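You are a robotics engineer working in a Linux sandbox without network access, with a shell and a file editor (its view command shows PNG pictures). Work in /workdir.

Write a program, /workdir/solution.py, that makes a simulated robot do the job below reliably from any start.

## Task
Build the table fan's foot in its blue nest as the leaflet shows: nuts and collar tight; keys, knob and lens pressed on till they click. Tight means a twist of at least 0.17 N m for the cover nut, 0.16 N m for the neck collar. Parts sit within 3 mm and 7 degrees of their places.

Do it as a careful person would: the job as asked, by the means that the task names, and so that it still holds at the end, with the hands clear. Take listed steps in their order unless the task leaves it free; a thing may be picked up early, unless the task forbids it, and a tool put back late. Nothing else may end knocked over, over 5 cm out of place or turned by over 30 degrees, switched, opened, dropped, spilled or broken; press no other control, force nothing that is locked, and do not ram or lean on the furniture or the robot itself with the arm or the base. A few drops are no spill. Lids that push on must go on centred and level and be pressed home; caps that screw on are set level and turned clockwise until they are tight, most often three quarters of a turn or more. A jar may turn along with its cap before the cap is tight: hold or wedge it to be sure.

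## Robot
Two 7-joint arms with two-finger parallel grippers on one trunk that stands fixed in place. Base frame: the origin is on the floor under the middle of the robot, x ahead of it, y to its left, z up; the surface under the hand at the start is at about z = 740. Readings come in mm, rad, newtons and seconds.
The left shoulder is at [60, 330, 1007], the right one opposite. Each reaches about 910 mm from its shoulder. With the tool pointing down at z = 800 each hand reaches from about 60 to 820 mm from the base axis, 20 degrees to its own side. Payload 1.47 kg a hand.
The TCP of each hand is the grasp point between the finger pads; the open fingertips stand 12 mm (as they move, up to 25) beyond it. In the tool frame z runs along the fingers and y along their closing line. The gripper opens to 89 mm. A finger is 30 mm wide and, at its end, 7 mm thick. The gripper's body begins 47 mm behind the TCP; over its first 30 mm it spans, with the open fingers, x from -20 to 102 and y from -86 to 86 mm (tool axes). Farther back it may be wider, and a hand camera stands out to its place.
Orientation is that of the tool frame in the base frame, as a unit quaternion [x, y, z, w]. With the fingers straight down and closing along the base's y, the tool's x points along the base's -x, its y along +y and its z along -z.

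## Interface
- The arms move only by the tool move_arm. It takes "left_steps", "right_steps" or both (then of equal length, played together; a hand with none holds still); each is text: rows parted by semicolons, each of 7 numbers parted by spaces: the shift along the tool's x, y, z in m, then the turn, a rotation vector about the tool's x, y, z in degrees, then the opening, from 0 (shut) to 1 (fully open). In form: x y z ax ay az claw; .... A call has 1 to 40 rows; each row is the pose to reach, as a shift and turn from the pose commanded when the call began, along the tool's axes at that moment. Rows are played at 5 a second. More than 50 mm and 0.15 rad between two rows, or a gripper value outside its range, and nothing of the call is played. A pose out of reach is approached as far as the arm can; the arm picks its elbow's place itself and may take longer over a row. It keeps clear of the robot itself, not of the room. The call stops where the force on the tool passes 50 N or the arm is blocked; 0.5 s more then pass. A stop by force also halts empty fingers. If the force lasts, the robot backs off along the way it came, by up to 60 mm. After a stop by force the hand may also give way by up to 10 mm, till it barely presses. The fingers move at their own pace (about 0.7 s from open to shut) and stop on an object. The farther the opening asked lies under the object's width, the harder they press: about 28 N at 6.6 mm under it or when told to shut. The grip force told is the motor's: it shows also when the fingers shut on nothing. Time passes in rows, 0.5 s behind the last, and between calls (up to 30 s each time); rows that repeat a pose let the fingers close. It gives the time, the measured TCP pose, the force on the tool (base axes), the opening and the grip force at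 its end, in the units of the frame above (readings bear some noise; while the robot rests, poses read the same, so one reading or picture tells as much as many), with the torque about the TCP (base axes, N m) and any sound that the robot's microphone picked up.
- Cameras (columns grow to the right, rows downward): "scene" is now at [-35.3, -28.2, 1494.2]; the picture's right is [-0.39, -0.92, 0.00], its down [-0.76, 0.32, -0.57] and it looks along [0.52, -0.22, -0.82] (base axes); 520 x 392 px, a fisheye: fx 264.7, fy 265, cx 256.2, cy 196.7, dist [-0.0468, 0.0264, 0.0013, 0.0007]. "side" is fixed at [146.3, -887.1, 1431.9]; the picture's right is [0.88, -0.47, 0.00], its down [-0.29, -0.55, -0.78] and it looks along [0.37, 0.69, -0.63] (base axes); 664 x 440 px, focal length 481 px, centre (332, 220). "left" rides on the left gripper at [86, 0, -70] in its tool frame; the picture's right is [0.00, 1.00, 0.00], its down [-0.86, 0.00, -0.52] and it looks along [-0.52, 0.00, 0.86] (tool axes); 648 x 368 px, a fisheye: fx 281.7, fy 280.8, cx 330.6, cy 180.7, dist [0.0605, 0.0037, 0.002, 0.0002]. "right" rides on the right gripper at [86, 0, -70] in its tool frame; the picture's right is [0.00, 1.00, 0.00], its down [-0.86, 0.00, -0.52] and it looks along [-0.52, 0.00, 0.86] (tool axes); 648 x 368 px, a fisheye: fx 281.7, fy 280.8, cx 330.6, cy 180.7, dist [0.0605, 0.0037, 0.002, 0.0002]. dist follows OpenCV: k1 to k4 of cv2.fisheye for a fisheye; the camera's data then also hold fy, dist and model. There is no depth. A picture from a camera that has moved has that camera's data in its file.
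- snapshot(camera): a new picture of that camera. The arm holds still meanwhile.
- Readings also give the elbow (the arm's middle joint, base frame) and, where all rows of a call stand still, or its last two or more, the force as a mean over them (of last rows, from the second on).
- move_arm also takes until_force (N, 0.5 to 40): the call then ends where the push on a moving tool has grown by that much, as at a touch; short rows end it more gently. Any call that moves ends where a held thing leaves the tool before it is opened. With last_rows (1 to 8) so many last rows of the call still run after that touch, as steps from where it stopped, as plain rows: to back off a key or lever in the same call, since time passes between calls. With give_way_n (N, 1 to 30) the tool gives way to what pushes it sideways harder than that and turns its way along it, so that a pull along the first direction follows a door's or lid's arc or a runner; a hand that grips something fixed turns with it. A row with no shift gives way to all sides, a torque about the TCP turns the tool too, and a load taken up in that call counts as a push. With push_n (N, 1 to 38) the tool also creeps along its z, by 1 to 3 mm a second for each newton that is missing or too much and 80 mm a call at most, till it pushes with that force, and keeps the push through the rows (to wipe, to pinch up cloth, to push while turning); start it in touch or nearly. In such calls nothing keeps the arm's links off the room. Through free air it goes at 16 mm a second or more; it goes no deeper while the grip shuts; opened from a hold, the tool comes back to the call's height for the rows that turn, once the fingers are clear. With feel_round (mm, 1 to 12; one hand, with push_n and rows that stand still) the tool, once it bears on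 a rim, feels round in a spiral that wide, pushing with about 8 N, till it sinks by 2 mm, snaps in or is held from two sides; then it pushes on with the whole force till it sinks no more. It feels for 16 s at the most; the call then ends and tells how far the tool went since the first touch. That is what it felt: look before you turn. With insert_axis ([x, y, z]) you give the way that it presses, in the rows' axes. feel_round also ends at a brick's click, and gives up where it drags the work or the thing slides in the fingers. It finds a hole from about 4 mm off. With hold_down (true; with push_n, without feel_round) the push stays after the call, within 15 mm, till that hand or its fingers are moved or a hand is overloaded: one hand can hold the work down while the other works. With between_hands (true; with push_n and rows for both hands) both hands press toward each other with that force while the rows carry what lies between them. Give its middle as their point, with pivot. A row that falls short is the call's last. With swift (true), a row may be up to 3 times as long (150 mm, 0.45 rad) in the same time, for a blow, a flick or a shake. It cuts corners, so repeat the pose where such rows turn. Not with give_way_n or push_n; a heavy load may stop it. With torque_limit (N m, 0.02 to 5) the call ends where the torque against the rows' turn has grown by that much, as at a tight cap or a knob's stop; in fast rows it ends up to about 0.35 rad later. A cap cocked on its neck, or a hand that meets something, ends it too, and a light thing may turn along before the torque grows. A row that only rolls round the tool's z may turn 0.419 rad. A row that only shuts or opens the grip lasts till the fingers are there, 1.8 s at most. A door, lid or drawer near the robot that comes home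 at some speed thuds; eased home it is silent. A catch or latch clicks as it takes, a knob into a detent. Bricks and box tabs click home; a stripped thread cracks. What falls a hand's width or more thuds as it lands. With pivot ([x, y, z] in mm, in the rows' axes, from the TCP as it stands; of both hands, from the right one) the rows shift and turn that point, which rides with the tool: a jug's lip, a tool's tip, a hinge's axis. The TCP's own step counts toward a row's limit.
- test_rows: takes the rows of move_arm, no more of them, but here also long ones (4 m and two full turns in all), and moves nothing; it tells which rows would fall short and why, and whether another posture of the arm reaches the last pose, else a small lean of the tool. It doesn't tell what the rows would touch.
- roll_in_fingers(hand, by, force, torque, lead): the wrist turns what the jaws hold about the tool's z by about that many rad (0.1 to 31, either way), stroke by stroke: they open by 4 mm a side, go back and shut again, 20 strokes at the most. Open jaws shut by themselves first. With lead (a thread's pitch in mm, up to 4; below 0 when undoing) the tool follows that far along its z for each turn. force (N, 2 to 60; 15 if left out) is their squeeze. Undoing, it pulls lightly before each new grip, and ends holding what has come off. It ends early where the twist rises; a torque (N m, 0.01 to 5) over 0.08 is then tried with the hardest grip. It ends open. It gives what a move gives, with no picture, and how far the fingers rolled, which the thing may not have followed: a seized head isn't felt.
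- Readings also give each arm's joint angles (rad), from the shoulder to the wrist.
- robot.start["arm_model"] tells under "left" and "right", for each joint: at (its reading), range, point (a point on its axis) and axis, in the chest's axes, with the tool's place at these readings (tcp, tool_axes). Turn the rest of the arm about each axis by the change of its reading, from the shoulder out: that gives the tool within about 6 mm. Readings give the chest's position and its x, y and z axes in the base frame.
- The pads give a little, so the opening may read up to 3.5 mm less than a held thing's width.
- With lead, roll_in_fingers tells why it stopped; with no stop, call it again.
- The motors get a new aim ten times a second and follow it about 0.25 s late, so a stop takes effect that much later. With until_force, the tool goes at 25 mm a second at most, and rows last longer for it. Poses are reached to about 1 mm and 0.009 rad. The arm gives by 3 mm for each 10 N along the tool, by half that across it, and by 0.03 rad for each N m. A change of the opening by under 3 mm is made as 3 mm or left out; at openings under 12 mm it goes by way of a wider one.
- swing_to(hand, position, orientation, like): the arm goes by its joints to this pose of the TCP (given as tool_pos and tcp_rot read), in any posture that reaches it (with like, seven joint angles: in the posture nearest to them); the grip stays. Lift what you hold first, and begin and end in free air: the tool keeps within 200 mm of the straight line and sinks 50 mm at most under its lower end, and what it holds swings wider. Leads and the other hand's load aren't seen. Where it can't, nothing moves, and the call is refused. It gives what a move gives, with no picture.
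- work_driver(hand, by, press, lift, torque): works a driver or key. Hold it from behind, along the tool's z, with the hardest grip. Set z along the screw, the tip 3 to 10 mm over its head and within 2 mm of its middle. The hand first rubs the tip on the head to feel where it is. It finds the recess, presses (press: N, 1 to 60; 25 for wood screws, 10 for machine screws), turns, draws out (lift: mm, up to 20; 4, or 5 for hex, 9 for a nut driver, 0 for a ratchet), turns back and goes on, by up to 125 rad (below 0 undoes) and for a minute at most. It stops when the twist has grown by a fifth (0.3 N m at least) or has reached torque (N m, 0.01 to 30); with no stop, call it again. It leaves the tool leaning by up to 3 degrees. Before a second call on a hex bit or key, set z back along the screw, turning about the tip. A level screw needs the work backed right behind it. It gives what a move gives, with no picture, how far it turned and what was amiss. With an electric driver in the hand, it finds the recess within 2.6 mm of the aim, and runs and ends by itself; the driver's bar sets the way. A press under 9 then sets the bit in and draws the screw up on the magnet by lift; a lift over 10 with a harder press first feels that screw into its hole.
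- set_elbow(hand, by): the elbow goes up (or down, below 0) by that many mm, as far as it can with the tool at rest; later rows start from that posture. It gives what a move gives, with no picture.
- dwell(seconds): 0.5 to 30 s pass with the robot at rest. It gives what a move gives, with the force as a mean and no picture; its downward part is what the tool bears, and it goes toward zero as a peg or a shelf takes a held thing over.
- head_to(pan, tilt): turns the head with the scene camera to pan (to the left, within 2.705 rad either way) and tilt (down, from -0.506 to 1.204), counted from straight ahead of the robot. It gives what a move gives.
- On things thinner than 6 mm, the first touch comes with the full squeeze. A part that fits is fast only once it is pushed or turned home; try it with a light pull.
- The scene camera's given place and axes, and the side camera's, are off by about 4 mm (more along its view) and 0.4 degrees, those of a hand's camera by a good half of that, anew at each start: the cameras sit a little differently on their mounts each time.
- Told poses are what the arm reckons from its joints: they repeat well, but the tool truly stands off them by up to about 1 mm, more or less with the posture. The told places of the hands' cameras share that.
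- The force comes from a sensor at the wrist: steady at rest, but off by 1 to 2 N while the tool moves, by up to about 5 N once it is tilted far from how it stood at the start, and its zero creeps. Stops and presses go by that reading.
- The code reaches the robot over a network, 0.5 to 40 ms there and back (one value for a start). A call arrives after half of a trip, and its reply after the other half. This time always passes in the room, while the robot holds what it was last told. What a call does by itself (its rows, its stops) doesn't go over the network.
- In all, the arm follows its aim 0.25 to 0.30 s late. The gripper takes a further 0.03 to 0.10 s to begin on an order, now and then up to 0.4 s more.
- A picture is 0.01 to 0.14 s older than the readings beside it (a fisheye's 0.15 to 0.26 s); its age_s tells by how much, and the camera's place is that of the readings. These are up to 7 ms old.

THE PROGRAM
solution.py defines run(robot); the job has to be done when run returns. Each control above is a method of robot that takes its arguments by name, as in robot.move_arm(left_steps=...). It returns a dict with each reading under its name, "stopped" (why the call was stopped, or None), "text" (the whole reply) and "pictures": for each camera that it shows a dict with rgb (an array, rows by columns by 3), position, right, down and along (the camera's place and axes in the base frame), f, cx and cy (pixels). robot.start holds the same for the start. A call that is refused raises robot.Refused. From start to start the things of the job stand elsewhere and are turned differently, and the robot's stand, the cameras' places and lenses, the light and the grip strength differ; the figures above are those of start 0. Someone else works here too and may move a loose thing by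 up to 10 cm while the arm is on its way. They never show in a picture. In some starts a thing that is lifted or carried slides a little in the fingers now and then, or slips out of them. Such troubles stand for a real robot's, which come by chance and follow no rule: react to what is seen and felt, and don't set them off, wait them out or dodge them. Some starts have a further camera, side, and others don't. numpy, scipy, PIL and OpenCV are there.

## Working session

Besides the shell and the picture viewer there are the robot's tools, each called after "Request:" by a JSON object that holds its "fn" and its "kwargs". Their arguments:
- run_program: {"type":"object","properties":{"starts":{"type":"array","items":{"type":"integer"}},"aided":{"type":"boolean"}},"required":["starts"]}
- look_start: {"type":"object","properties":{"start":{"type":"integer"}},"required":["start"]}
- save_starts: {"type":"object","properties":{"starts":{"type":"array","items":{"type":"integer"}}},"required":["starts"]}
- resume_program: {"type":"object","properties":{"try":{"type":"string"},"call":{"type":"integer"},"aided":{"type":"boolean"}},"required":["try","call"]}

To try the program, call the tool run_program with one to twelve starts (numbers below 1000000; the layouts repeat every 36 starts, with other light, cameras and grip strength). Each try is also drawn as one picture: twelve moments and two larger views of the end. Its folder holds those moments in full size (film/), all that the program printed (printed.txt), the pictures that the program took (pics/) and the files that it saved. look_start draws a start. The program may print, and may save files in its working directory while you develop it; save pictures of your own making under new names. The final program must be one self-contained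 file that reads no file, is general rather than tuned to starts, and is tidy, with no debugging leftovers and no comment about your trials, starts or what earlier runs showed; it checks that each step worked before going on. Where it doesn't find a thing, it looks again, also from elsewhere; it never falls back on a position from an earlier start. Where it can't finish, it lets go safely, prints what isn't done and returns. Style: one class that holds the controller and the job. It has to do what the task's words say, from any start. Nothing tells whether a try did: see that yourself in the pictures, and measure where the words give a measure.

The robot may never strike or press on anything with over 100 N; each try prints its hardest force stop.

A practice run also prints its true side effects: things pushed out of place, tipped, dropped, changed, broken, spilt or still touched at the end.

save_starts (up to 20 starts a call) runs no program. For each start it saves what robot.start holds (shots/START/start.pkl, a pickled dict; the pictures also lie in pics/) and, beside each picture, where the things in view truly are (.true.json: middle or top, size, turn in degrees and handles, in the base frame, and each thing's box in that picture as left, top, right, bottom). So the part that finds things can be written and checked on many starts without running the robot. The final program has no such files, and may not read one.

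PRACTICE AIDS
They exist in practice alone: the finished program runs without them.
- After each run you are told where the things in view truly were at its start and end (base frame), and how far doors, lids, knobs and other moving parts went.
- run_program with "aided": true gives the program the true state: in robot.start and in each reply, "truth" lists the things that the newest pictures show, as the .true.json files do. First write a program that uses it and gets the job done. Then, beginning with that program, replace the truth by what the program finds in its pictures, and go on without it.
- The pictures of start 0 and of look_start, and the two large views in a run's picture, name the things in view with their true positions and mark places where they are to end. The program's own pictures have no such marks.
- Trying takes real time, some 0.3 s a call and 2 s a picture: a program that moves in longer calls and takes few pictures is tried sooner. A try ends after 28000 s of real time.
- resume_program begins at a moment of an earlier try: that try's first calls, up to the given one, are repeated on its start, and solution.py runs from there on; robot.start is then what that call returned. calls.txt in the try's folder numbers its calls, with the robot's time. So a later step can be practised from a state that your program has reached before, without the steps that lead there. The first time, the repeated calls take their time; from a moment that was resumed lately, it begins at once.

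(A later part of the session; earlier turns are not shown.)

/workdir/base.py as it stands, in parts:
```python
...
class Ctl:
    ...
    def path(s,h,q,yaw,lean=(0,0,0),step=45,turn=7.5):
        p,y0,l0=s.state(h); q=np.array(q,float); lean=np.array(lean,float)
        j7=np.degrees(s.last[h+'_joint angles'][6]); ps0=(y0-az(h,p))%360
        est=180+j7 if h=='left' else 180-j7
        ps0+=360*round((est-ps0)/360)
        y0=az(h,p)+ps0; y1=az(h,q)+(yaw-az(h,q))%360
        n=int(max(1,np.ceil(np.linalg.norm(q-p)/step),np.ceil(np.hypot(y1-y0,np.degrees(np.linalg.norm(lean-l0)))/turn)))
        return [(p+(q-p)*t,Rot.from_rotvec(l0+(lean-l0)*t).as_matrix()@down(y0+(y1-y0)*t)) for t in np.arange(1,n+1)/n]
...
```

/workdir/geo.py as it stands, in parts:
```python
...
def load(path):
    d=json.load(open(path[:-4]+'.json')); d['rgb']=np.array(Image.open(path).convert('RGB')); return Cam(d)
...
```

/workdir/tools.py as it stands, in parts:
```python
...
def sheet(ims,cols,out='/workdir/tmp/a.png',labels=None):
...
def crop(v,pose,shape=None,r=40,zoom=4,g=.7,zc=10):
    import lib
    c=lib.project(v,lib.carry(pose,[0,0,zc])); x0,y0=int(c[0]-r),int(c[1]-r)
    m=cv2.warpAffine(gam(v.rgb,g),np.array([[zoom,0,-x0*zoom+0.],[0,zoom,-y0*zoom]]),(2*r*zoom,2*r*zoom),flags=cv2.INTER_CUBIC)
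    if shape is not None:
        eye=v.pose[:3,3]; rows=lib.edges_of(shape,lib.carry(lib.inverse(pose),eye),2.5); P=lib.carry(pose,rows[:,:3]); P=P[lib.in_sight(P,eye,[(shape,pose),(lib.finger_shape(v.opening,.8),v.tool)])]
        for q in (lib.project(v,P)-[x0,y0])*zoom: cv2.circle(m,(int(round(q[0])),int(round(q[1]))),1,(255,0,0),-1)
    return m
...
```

```bash
cd /workdir && cat src/z_debug.py tools.py ed.py nn.sh tmp/show.py tmp/x6.py; wc -l src/*; ls; nproc
```

```text
import pickle as _pickle, time as _time, sys as _sys
np.set_printoptions(suppress=True, linewidth=250, precision=2)
_log = []
_saves = {}
def _fmt(w):
    if isinstance(w, (float, np.floating)): return f'{w:.2f}'
    if isinstance(w, (np.ndarray, list)): return '[' + ' '.join(f'{x:.1f}' if abs(x) > 30 else f'{x:.2f}' for x in np.ravel(w)) + ']'
    return str(w)
def _extra(text):
    return [l for l in text.split('\n') if not l.startswith(('time_s', 'left_', 'right_', 'chest', 'head pan', 'left joints', 'right joints')) and 'as much as was asked' not in l and l.strip()]
_out = open('notes.txt', 'w')
def _note(self, *words):
    words = [' / '.join(_extra(w)) if isinstance(w, str) and '\n' in w else w for w in words]
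    _out.write(f'{self.state["time_s"]:6.1f} #{self.robot.n} ' + ' '.join(map(_fmt, words)) + '\n'); _out.flush()
FanFootBuilder.note = _note
_picture, _carry_out = FanFootBuilder.picture, FanFootBuilder.carry_out
def _pic(self):
    v = _picture(self)
    f = _sys._getframe(1); names = []
    while f and len(names) < 4:
        names.append(f.f_code.co_name); f = f.f_back
    _log.append(dict({k: x for k, x in vars(v).items() if k not in ('colour', 'tones', 'mask')}, hand=self.hand, where=names, time=self.state['time_s'], step=len(self.built), call=self.robot.n,
                     held=self.load and self.load.pose, nest=self.nests.get(self.hand), built=[(i.kind.name, i.pose) for i in self.built], loose=[(i.kind.name, i.pose) for i in self.loose]))
    return v
FanFootBuilder.picture = _pic
class _Spy:
    def __init__(self, robot): self.r, self.n, self.b = robot, 0, None
    def __getattr__(self, name):
        a = getattr(self.r, name)
        if not callable(a) or name == 'Refused': return a
        def call(*x, **k):
            self.n += 1
            out = a(*x, **k)
            if name == 'roll_in_fingers' and not _saves: _saves['keys'] = list(out); _out.write(str([k for k in out if not k.startswith(('left', 'right'))]) + '\n')
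            if name not in ('snapshot', 'roll_in_fingers'):
                for l in _extra(out['text']): _out.write(f'{out["time_s"]:6.1f} #{self.n}     >> {l[:400]}\n')
            return out
        return call
LAST = 99
def run(robot):
    spy = _Spy(robot); b = FanFootBuilder(spy); t = _time.time()
    del STEPS[LAST:]
    try:
        b.build()
    finally:
        _pickle.dump(dict(log=_log, nest=b.nests, mount=b.mount, saves=_saves), open('log.pkl', 'wb')); _out.close(); print('built', len(b.built), 'real', round(_time.time() - t), 'cpu', round(_time.process_time()))
_ALL = list(STEPS)
import json,glob,pickle,numpy as np,cv2
from PIL import Image
def truth(s):
    out=[]
    for f in glob.glob(f'/workdir/shots/{s}/pics/*.true.json'):
        for t in json.load(open(f))['things']:
            if not any(t['name']==o['name'] and t['centre']==o['centre'] for o in out): out.append(t)
    return sorted(out,key=lambda t:t['name'])
def sheet(ims,cols,out='/workdir/tmp/a.png',labels=None):
    ims=[np.array(m) for m in ims]; h=max(m.shape[0] for m in ims); w=max(m.shape[1] for m in ims)
    W=np.zeros((h*((len(ims)+cols-1)//cols),w*cols,3),np.uint8)
    for i,m in enumerate(ims):
        if m.ndim==2: m=np.dstack([m]*3)
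        m=np.ascontiguousarray(m.clip(0,255).astype(np.uint8))
        if labels: cv2.putText(m,str(labels[i]),(3,13),0,.45,(255,255,0),1,cv2.LINE_AA)
        W[h*(i//cols):h*(i//cols)+m.shape[0],w*(i%cols):w*(i%cols)+m.shape[1]]=m
    Image.fromarray(W).save(out)
def pics(run): return [f for f in sorted(glob.glob(f'/workdir/runs/{run}*/pics/*.png')) if '/000_' not in f]
def gam(m,g=.6): return (255*(np.asarray(m)/255.)**g).astype(np.uint8)
def views_of(folder):
    import lib
    D=pickle.load(open(f'{folder}/log.pkl','rb'))
    P=[f for f in sorted(glob.glob(f'{folder}/pics/*.png'),key=lambda f:int(f.split('/')[-1].split('_')[0])) if '/000_' not in f and ('left' in f or 'right' in f)]
    out=[]
    for f,m in zip(P,D['log']):
        rgb=np.array(Image.open(f).convert('RGB'))
        c=cv2.GaussianBlur(rgb.astype(np.float32),(0,0),0.7); v=lib.Record(**{**m,"rgb":rgb,"file":f,"colour":c,"tones":lib.tones_of(c)})
        if 'calibrate' in m['where']: v=lib.remounted(v,D['mount'][m['hand']])
        out.append(v)
    return out,D
SURVEYS={int(f.split('start')[-1]):f for f in glob.glob('/workdir/runs/00[89]_start*')}
def crop(v,pose,shape=None,r=40,zoom=4,g=.7,zc=10):
    import lib
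    c=lib.project(v,lib.carry(pose,[0,0,zc])); x0,y0=int(c[0]-r),int(c[1]-r)
    m=cv2.warpAffine(gam(v.rgb,g),np.array([[zoom,0,-x0*zoom+0.],[0,zoom,-y0*zoom]]),(2*r*zoom,2*r*zoom),flags=cv2.INTER_CUBIC)
    if shape is not None:
        eye=v.pose[:3,3]; rows=lib.edges_of(shape,lib.carry(lib.inverse(pose),eye),2.5); P=lib.carry(pose,rows[:,:3]); P=P[lib.in_sight(P,eye,[(shape,pose),(lib.finger_shape(v.opening,.8),v.tool)])]
        for q in (lib.project(v,P)-[x0,y0])*zoom: cv2.circle(m,(int(round(q[0])),int(round(q[1]))),1,(255,0,0),-1)
    return m
def kinds():
    import lib
    return {k.name:k for k in [lib.WEIGHT,lib.CAPACITOR,lib.TERMINAL,lib.LAMP,lib.SWITCH,lib.TIMER,lib.COVER,lib.NUT,*lib.KEYS,lib.RING,lib.LENS,lib.KNOB,lib.TUBE,lib.COLLAR]}
def sub(path, old, new):
    s=open(path).read()
    assert s.count(old)==1, (s.count(old), old)
    open(path,'w').write(s.replace(old,new))
def between(path, a, b, new):
    s=open(path).read(); assert s.count(a)==1,(s.count(a),a); i=s.index(a); j=s.index(b,i+1) if b else len(s)
    open(path,'w').write(s[:i]+new+s[j:])
A,B,C,D,E=['/workdir/src/'+n for n in ('a_geometry.py','b_models.py','c_vision.py','d_finding.py','e_job.py')]
#!/bin/bash
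# nn.sh run from to [exclude regex]
sed "s/{'width': \([0-9]*\).*'aside': \([-0-9.]*\).*}/w\1 a\2/; s/; the commanded pose is now the measured one//; s/ 0.00 0.00 0.00\]/]/g; s/-0.00/0/g; s/ 0.00/ 0/g; s/it sank and bears again, or is held from two sides/SANK/; s/the \(left\|right\) tool went since the first touch/went/" runs/$1/notes.txt | awk -v a=${2:-0} -v b=${3:-99999} '$1>=a && $1<=b' | grep -v "${4:-^$}" | cut -c1-${5:-200}
# show.py RUN_FOLDER t0 t1 [cols] : the program's pictures in a time span
import sys; sys.path.insert(0,'/workdir')
from tools import *
V,D=views_of('/workdir/runs/'+sys.argv[1]); a,b=float(sys.argv[2]),float(sys.argv[3])
V=[v for v in V if a<=v.time<=b][:int(sys.argv[5]) if len(sys.argv)>5 else 6]
sheet([gam(v.rgb,.8) for v in V],int(sys.argv[4]) if len(sys.argv)>4 else 2,labels=[f'{v.time:.0f} {v.where[0]} {v.hand}' for v in V])
STEPS[:] = [_ALL[i] for i in (7, 8, 9, 17, 18)]
_screw = FanFootBuilder.screw
def _sc(self, step):
    axis = self.tool @ self.load.pose
    def turned(by):
        pose = self.tool @ self.load.pose
        return frame(*pose[:3, 3], by) @ frame(*-pose[:3, 3]) @ self.tool
    idle = self.force
    sw = swing_of(self.hand, self.tool)
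    def pull(tag):
        z = self.tool[2, 3]; f0 = self.force
        self.play([[0, 0, -0.7, 0, 0, 0], [0, 0, -1.4, 0, 0, 0], [0, 0, -2, 0, 0, 0]] + [[0, 0, -2, 0, 0, 0]] * 2)
        self.note('  pull', tag, f0, self.tool[2, 3] - z, self.force - f0, z - self.nest[2, 3])
        self.move(at_height(self.tool, z - 3), pace=1, until_force=3 + max(0, (self.force - f0)[2]))
        self.note('    back', self.tool[2, 3] - z, self.force - f0)
        self.ease(idle)
    pull(0)
    if sw < -10:
        self.move(turned(-10 - sw)); pull('back')
    for by in (20, 30, 40, 60):
        self.move(frame(z=-by / 360 * step.pitch) @ turned(-by), rest=2)
        pull(by)
    _screw(self, step)
FanFootBuilder.screw = _sc
_prepare = FanFootBuilder.prepare
def _prep(self):
    keep = list(STEPS); STEPS[:] = _ALL
    _prepare(self)
    dropped = []
    for lap in range(3):
        for item in sorted(self.loose, key=lambda i: i.pose[1, 3] * (1 - 2 * (lap % 2))):
            part = item.kind
            if part is COVER or getattr(item, 'dropped', False): continue
            try:
                for _ in range(2):
                    room = self.room(item)
                    picks = [(hand, way, stance_on_bench(hand, part, alike(part, item.pose), way, 0, room)) for hand in HANDS for way in part.grips if way.fits and not way.aside]
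                    picks = [p for p in picks if p[2]]
                    if not picks: break
                    hand, way, pick = max(picks, key=lambda p: p[2].merit + 3 * (p[0] == self.hand) - 0.1 * part.grips.index(p[1]))
                    plan = Record(hand=hand, way=way, lean=0, pick=pick, fits=False)
                    self.note(part.name, hand, way.width, untwist(item.pose))
                    self.use(hand)
                    if self.take(item, plan):
                        self.rise()
                        here = self.tool
                        self.go(frame(-60) @ here); self.go(here)
                        self.set_down(pick)
                        break
            except (Trouble, self.robot.Refused) as trouble:
                self.note('TROUBLE', trouble)
                print(trouble)
                if 'slipped' in str(trouble):
                    lost = self.loose[-1]; lost.dropped = True
                    self.opening[self.hand] = FULL_OPENING
                    self.rise()
                    out = azimuth(self.hand, lost.pose[:3, 3])
                    for swing in (-100, 0, 100):
                        tool = tool_frame(lost.pose[:3, 3] + [0, 0, 110], out + swing) @ frame(-45)
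                        if reaches(self.hand, tool):
                            self.travel(tool, rest=3); self.picture()
                    if part in (TUBE, LAMP): lost.kind = Record(**{**vars(part), 'shape': [disc(130, 0, 26)]})
    STEPS[:] = keep
FanFootBuilder.prepare = _prep
  182 src/a_geometry.py
  202 src/b_models.py
  126 src/c_vision.py
  295 src/d_finding.py
  621 src/e_job.py
   49 src/z_debug.py
 1475 total
base.py
ed.py
fitlib.py
geo.py
lib.py
m1.py
m2.py
m3.py
m4.py
m5.py
m6.py
mk.sh
nn.sh
pairs.py
pics
runs
shots
solution.py
src
start0
stats.py
t1.py
t2.py
t3.py
t4.py
t5.py
t6.py
t7.py
t8.py
t9.py
tmp
tools.py
v1.py
v2.py
v3.py
2
```

```bash
cd /workdir; ls runs | tr '\n' ' '; ls tmp | tr '\n' ' '; cat stats.py t9.py
```

```text
003_start0 004_start0 005_start0 006_start0 007_start0 008_start14 008_start35 009_start1 009_start10 009_start11 009_start12 009_start2 009_start3 009_start4 009_start5 009_start6 009_start7 009_start8 009_start9 010_start10 010_start12 010_start2 011_start2 012_start12 012_start2 013_start2 014_start10 014_start12 014_start2 015_start0 015_start3 015_start7 016_start13 016_start15 016_start16 016_start17 016_start18 016_start19 016_start20 016_start21 016_start22 016_start23 016_start24 016_start25 017_start13 017_start20 017_start22 017_start24 017_start26 017_start27 017_start28 017_start29 017_start30 017_start31 017_start32 017_start33 018_start10 018_start16 018_start17 018_start18 018_start2 018_start20 018_start23 018_start26 018_start28 018_start30 018_start46 018_start52 a.png b.png drops.pkl found1.pkl found10.pkl found11.pkl found12.pkl found14.pkl found2.pkl found3.pkl found35.pkl found4.pkl found5.pkl found6.pkl found7.pkl found8.pkl found9.pkl k1.py k2.py k3.py k4.py k5.py k6.py k7.py keys.py lib_old.py n1.py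 n2.py n3.py n4.py n5.py n6.py pbase.pkl show.py src_ctx3 src_ctx4 views0.pkl x1.py x2.py x3.py x4.py x5.py x6.py y1.py y2.py y3.py y4.py y5.py y6.py y7.py import re,glob,sys,numpy as np
def steps(run):
    out=[]
    for l in open(run+'/notes.txt'):
        m=re.match(r' *([\d.]+) #(\d+) ([a-z ]+?) (left|right) \{(.*)\} (\d+) (True|False)',l)
        if m: out.append(dict(run=run.split('/')[-1],t=float(m[1]),call=int(m[2]),name=m[3],hand=m[4],way=eval('{'+m[5]+'}'),fits=m[7]=='True',ev=[])); continue
        if out: out[-1]['ev'].append(l.split(None,2)[2].strip())
    return out
vec=lambda s:[np.array(x.split(),float) for x in re.findall(r'\[([-\d. ]+)\]',s)]
if __name__=='__main__':
  by={}
  for r in sorted(glob.glob(f'runs/{sys.argv[1]}_start*')):
    for s in steps(r):
        seq=[e for e in s['ev'] if e.startswith(('lowered','pushed')) or 'went since' in e]
        if not seq: continue
        code=''.join('F' if 'went' in e else e[0] for e in seq)
        P=[vec(e)[0] for e in seq if 'went' not in e]
        by.setdefault(s['name'],[]).append((s['run'].split('start')[1],s['hand'][0],code,P[0],P[-1]))
  for n,L in by.items():
    if len(sys.argv)>2 and not re.search(sys.argv[2],n): continue
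    print(n,len(L),'clean',sum(l[2]=='l' for l in L))
    for r,h,c,a,b in L:
        if c!='l': print('    ',r,h,c[:14],a[:3],'->',b[:3])
# offline planning on the detected layouts
from tools import *; from lib import *
import sys,time
K=kinds()
for s in map(int,sys.argv[1:]):
    D=pickle.load(open(f'tmp/found{s}.pkl','rb'))
    b=FanFootBuilder(Record(start={})); b.nests={h:D['nest'] for h in HANDS}; b.leaflet=D['leaflet']; b.hand='left'
    b.loose=[Record(kind=K[n],pose=p) for n,p in D['parts']]; out=[]; t0=time.time(); worst=0
    b.survey=lambda:None
    for st in STEPS:
        for k in range(3):
            t=time.time()
            try: item,p=b.plan(st)
            except Trouble as e: out.append('FAIL '+str(e)); break
            worst=max(worst,time.time()-t); b.hand=p.hand
            if p.fits:
                b.loose=[i for i in b.loose if i is not item]; out.append(f'{st.kind.name[:4]}:{p.hand[0]}{p.pick.merit:.0f}/{p.place.merit:.0f}'); break
            out.append(f'<{p.hand[0]}{p.lean},w{p.way.width},m{p.pick.merit:.0f},d{apart(item.pose,p.place.pose):.0f}>'); item.pose=p.place.pose
        b.built.append(Record(kind=st.kind,pose=st.seat))
    print(s,D['nest'][:2,3].round(),f't{time.time()-t0:.0f}/{worst:.1f}',' '.join(out),flush=True)
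```

View /workdir/start0/pics/000_side.png

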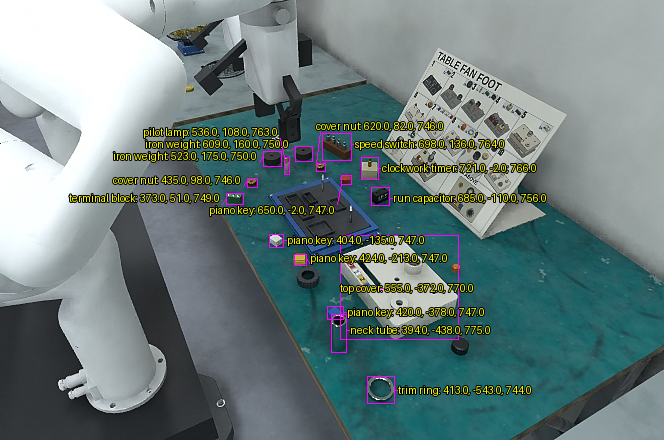

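```bash
cd /workdir && for r in runs/01[4-8]_start*; do grep -B1 -A1 'lost at' $r/notes.txt | tr '\n' '|' | sed 's/|--|/\n/g' | awk -v r=${r#runs/} 'NF{print r, $0}' | sed 's/>> .*stopped[^|]*|/>>|/' | cut -c1-260; done
```

```text
016_start16  399.4 #271     >>| 399.4 #271   lost at [483.3 146.9 809.6 -0.00 -0.00 -15.19]| 399.4 #271 TROUBLE the red key slipped out|
016_start17  134.1 #80     >>| 134.1 #80   lost at [636.2 197.0 828.9 0.00 -0.23 -10.00]| 134.1 #80 TROUBLE the weight slipped out|
016_start18  485.2 #314     >>| 485.2 #314   lost at [655.2 409.0 829.5 -0.12 -0.00 -21.78]| 485.2 #314 TROUBLE the timer slipped out
016_start18 1302.3 #662     >>|1302.3 #662   lost at [457.7 -468.5 830.5 0.00 0.00 -20.00]|1302.3 #662 TROUBLE the tube slipped out|
016_start20  808.5 #525     >>| 808.5 #525   lost at [424.6 -271.4 753.8 0.12 0.24 -59.5]| 808.5 #525 TROUBLE the red key slipped out|
016_start23  174.9 #110     >>| 174.9 #110   lost at [823.1 361.2 829.9 -0.00 0.47 -10.00]| 174.9 #110 TROUBLE the weight slipped out
016_start23  276.5 #179     >>| 276.5 #179   lost at [622.0 99.6 810.5 -0.43 0.35 -90.3]| 276.5 #179 TROUBLE the capacitor slipped out|
017_start13 1073.5 #597   rolled 829.80 fingers rolled: 0.0 / strokes: 0 / stopped: the jaws are shut, and hold nothing|1075.0 #598   lost at [619.8 -116.8 801.5 -0.39 0.12 19.71]|1075.0 #598 TROUBLE the nut slipped out|
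017_start20  620.5 #415     >>| 620.5 #415   lost at [424.3 -271.4 768.7 0.42 -0.14 118.8]| 620.5 #415 TROUBLE the red key slipped out|
017_start28  166.8 #98     >>| 166.8 #98   lost at [742.1 -130.9 832.3 0.12 0.00 20.00]| 166.8 #98 TROUBLE the weight slipped out
017_start28  490.3 #326     >>| 490.3 #326   lost at [572.3 -212.8 825.1 -0.00 -0.00 -75.4]| 490.3 #326 TROUBLE the red key slipped out|
017_start29  923.0 #473   rolled 830.40 fingers rolled: 0.0 / strokes: 0 / stopped: the jaws are shut, and hold nothing| 924.6 #474   lost at [576.2 34.3 801.6 0.19 -0.34 -29.58]| 924.6 #474 TROUBLE the nut slipped out|
018_start10  424.6 #267     >>| 424.6 #267   lost at [686.2 171.7 830.0 -0.12 -0.00 25.11]| 424.6 #267 TROUBLE the terminal block slipped out
018_start10  801.9 #513     >>| 801.9 #513   lost at [635.5 238.9 828.7 -0.00 0.11 -10.10]| 801.9 #513 TROUBLE the weight slipped out
018_start10 1323.0 #855     >>|1323.0 #855   lost at [713.8 -99.0 830.4 0.00 0.00 20.17]|1323.0 #855 TROUBLE the tube slipped out|
018_start16  511.2 #329     >>| 511.2 #329   lost at [435.3 228.6 826.4 -0.00 0.23 -9.87]| 511.2 #329 TROUBLE the weight slipped out
018_start16  668.2 #433     >>| 668.2 #433   lost at [431.4 327.5 830.5 -0.12 0.12 -61.5]| 668.2 #433 TROUBLE the switch slipped out|
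018_start17  184.1 #109     >>| 184.1 #109   lost at [536.7 -218.5 830.2 0.00 0.46 9.76]| 184.1 #109 TROUBLE the collar slipped out
018_start17  556.1 #344     >>| 556.1 #344   lost at [607.7 479.5 829.7 0.00 -0.00 66.5]| 556.1 #344 TROUBLE the switch slipped out
018_start17  687.4 #430     >>| 687.4 #430   lost at [489.6 319.9 805.9 0.48 -0.25 67.8]| 687.4 #430 TROUBLE the white key slipped out|
018_start18  880.3 #561     >>| 880.3 #561   lost at [516.9 -230.4 829.8 0.11 0.34 10.10]| 880.3 #561 TROUBLE the trim ring slipped out|
018_start2  696.2 #436     >>| 696.2 #436   lost at [587.4 496.0 829.7 0.00 -0.12 20.15]| 696.2 #436 TROUBLE the nut slipped out
018_start2  794.6 #499     >>| 794.6 #499   lost at [687.4 314.3 830.7 -0.00 -0.00 9.14]| 794.6 #499 TROUBLE the timer slipped out
018_start2 1605.9 #1030     >>|1605.9 #1030   lost at [618.3 185.8 830.2 -0.11 0.00 -10.10]|1605.9 #1030 TROUBLE the weight slipped out|
018_start20  543.3 #336     >>| 543.3 #336   lost at [678.5 214.4 831.0 -0.11 0.23 -9.98]| 543.3 #336 TROUBLE the weight slipped out|
018_start23  558.6 #351     >>| 558.6 #351   lost at [483.6 543.9 810.4 0.00 0.00 30.0]| 558.6 #351 TROUBLE the nut slipped out
018_start23 1369.5 #870     >>|1369.5 #870   lost at [732.7 389.1 830.2 0.00 -0.00 88.3]|1369.5 #870 TROUBLE the switch slipped out|
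018_start26  482.4 #302     >>| 482.4 #302   lost at [502.2 135.9 829.7 0.00 -0.11 -6.98]| 482.4 #302 TROUBLE the timer slipped out
018_start26  738.5 #467     >>| 738.5 #467   lost at [762.0 253.2 831.2 -0.00 -0.23 -10.10]| 738.5 #467 TROUBLE the nut slipped out
018_start26 1471.3 #936     >>|1471.3 #936   lost at [671.2 185.1 821.7 0.00 0.00 -9.98]|1471.3 #936 TROUBLE the weight slipped out|
018_start28  578.8 #360     >>| 578.8 #360   lost at [686.0 365.8 831.3 -0.00 0.00 35.7]| 578.8 #360 TROUBLE the timer slipped out|
```

```bash
cd /workdir && for r in runs/01[67]_start*; do echo -n "${r#runs/}: "; grep TROUBLE $r/notes.txt | cut -d' ' -f3- | sed 's/.*TROUBLE the //' | cut -c1-32 | uniq -c | tr -s ' ' | tr '\n' ';' | cut -c1-330; echo; done
```

```text
016_start13:  12 trim ring has slid in the finger;

016_start15:  1 timer has slid in the fingers; 1 collar has slid in the fingers;

016_start16:  1 red key has slid in the fingers; 1 red key slipped out; 1 timer has slid in the fingers;

016_start17:  1 weight is not between the finger; 1 weight slipped out; 1 switch has slid in the fingers; 1 red key has slid in the fingers;

016_start18:  1 timer slipped out; 1 tube slipped out; 1 tube is not where it was; 10 TROUBLE no tube was found within;

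016_start19:  1 blue key does not sit in its pla;

016_start20:  1 lamp has slid in the fingers; 1 red key slipped out; 1 yellow key does not sit in its p; 1 fingers met something on the way; 8 TROUBLE no yellow key was found ;

016_start21:  1 trim ring has slid in the finger;

016_start22: 
016_start23:  1 weight is not between the finger; 1 weight slipped out; 1 capacitor slipped out; 1 #180 TROUBLE no capacitor was fo; 7 capacitor is not where it was;

016_start24:  1 collar did not go in; 1 collar is not where it was; 10 TROUBLE no collar was found with;

016_start25: 
017_start13:  1 nut slipped out; 10 TROUBLE no nut was found within ;

017_start20:  1 capacitor has slid in the finger; 1 lamp has slid in the fingers; 1 red key slipped out; 1 timer is not between the fingers; 1 red key has slid in the fingers; 1 yellow key did not go in;

017_start22: 
017_start24: 
017_start26:  1 switch has slid in the fingers; 1 red key is not between the finge;

017_start27:  11 white key did not go in; 3 knob is not where it was;

017_start28:  1 weight slipped out; 1 red key slipped out; 1 red key is not between the finge; 1 key did not go onto the stem; 2 red key is not between the finge; 1 red key has slid in the fingers; 4 red key is not between the finge; 1 key did not go onto the stem;

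017_start29:  1 nut slipped out; 1 #475 TROUBLE no nut was found wi; 1 #506 TROUBLE no nut was found wi; 9 TROUBLE no nut was found within ;

017_start30:  1 white key has slid in the finger; 5 yellow key did not go in;

017_start31:  12 yellow key did not go in;

017_start32: 
017_start33: 
```

```bash
cd /workdir && python3 tmp/show.py 016_start23 276 340 2 4; cat tmp/drops.pkl | wc -c; python3 -c "
from tools import *
D=pickle.load(open('tmp/drops.pkl','rb'))
print([(d[0],d[1]) for d in D])"
```

```text
354220812
[('start10', 'terminal block'), ('start10', 'terminal block'), ('start10', 'terminal block'), ('start10', 'weight'), ('start10', 'weight'), ('start10', 'weight'), ('start10', 'tube'), ('start10', 'tube'), ('start10', 'tube'), ('start16', 'weight'), ('start16', 'weight'), ('start16', 'weight'), ('start16', 'switch'), ('start16', 'switch'), ('start16', 'switch'), ('start17', 'collar'), ('start17', 'collar'), ('start17', 'collar'), ('start17', 'switch'), ('start17', 'switch'), ('start17', 'switch'), ('start17', 'white key'), ('start17', 'white key'), ('start17', 'white key'), ('start18', 'trim ring'), ('start18', 'trim ring'), ('start18', 'trim ring'), ('_start2', 'nut'), ('_start2', 'nut'), ('_start2', 'nut'), ('_start2', 'timer'), ('_start2', 'timer'), ('_start2', 'timer'), ('_start2', 'weight'), ('_start2', 'weight'), ('_start2', 'weight'), ('start20', 'weight'), ('start20', 'weight'), ('start20', 'weight'), ('start23', 'nut'), ('start23', 'nut'), ('start23', 'nut'), ('start23', 'switch'), ('start23', 'switch'), ('start23', 'switch'), ('start26', 'timer'), ('start26', 'timer'), ('start26', 'timer'), ('start26', 'nut'), ('start26', 'weight'), ('start26', 'weight'), ('start26', 'weight'), ('start28', 'timer'), ('start28', 'timer'), ('start28', 'timer')]
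```

View /workdir/tmp/a.png

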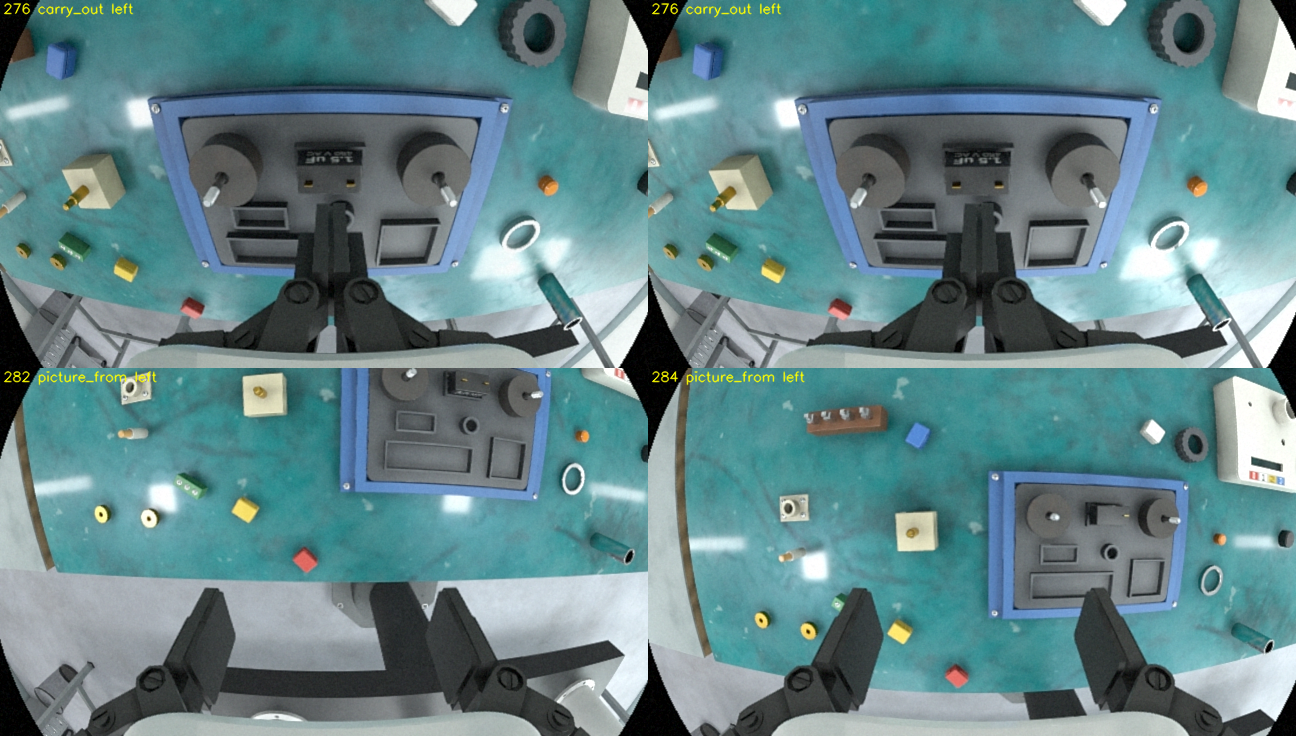

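```bash
cd /workdir && cp -r src tmp/src_ctx5 && cat > tmp/m1.py <<'E'
import sys; sys.path.insert(0,'/workdir')
from tools import *; import lib
D=pickle.load(open('tmp/drops.pkl','rb'))
ims=[];lab=[]
for s,n,p,v in D:
    if n=='nut' or (n=='switch' and s=='start23'):
        ims.append(crop(v,p,r=70,zoom=2)); lab.append(s+n)
sheet(ims,5,labels=lab)
E
python3 tmp/m1.py
```

```text
(no output)
```

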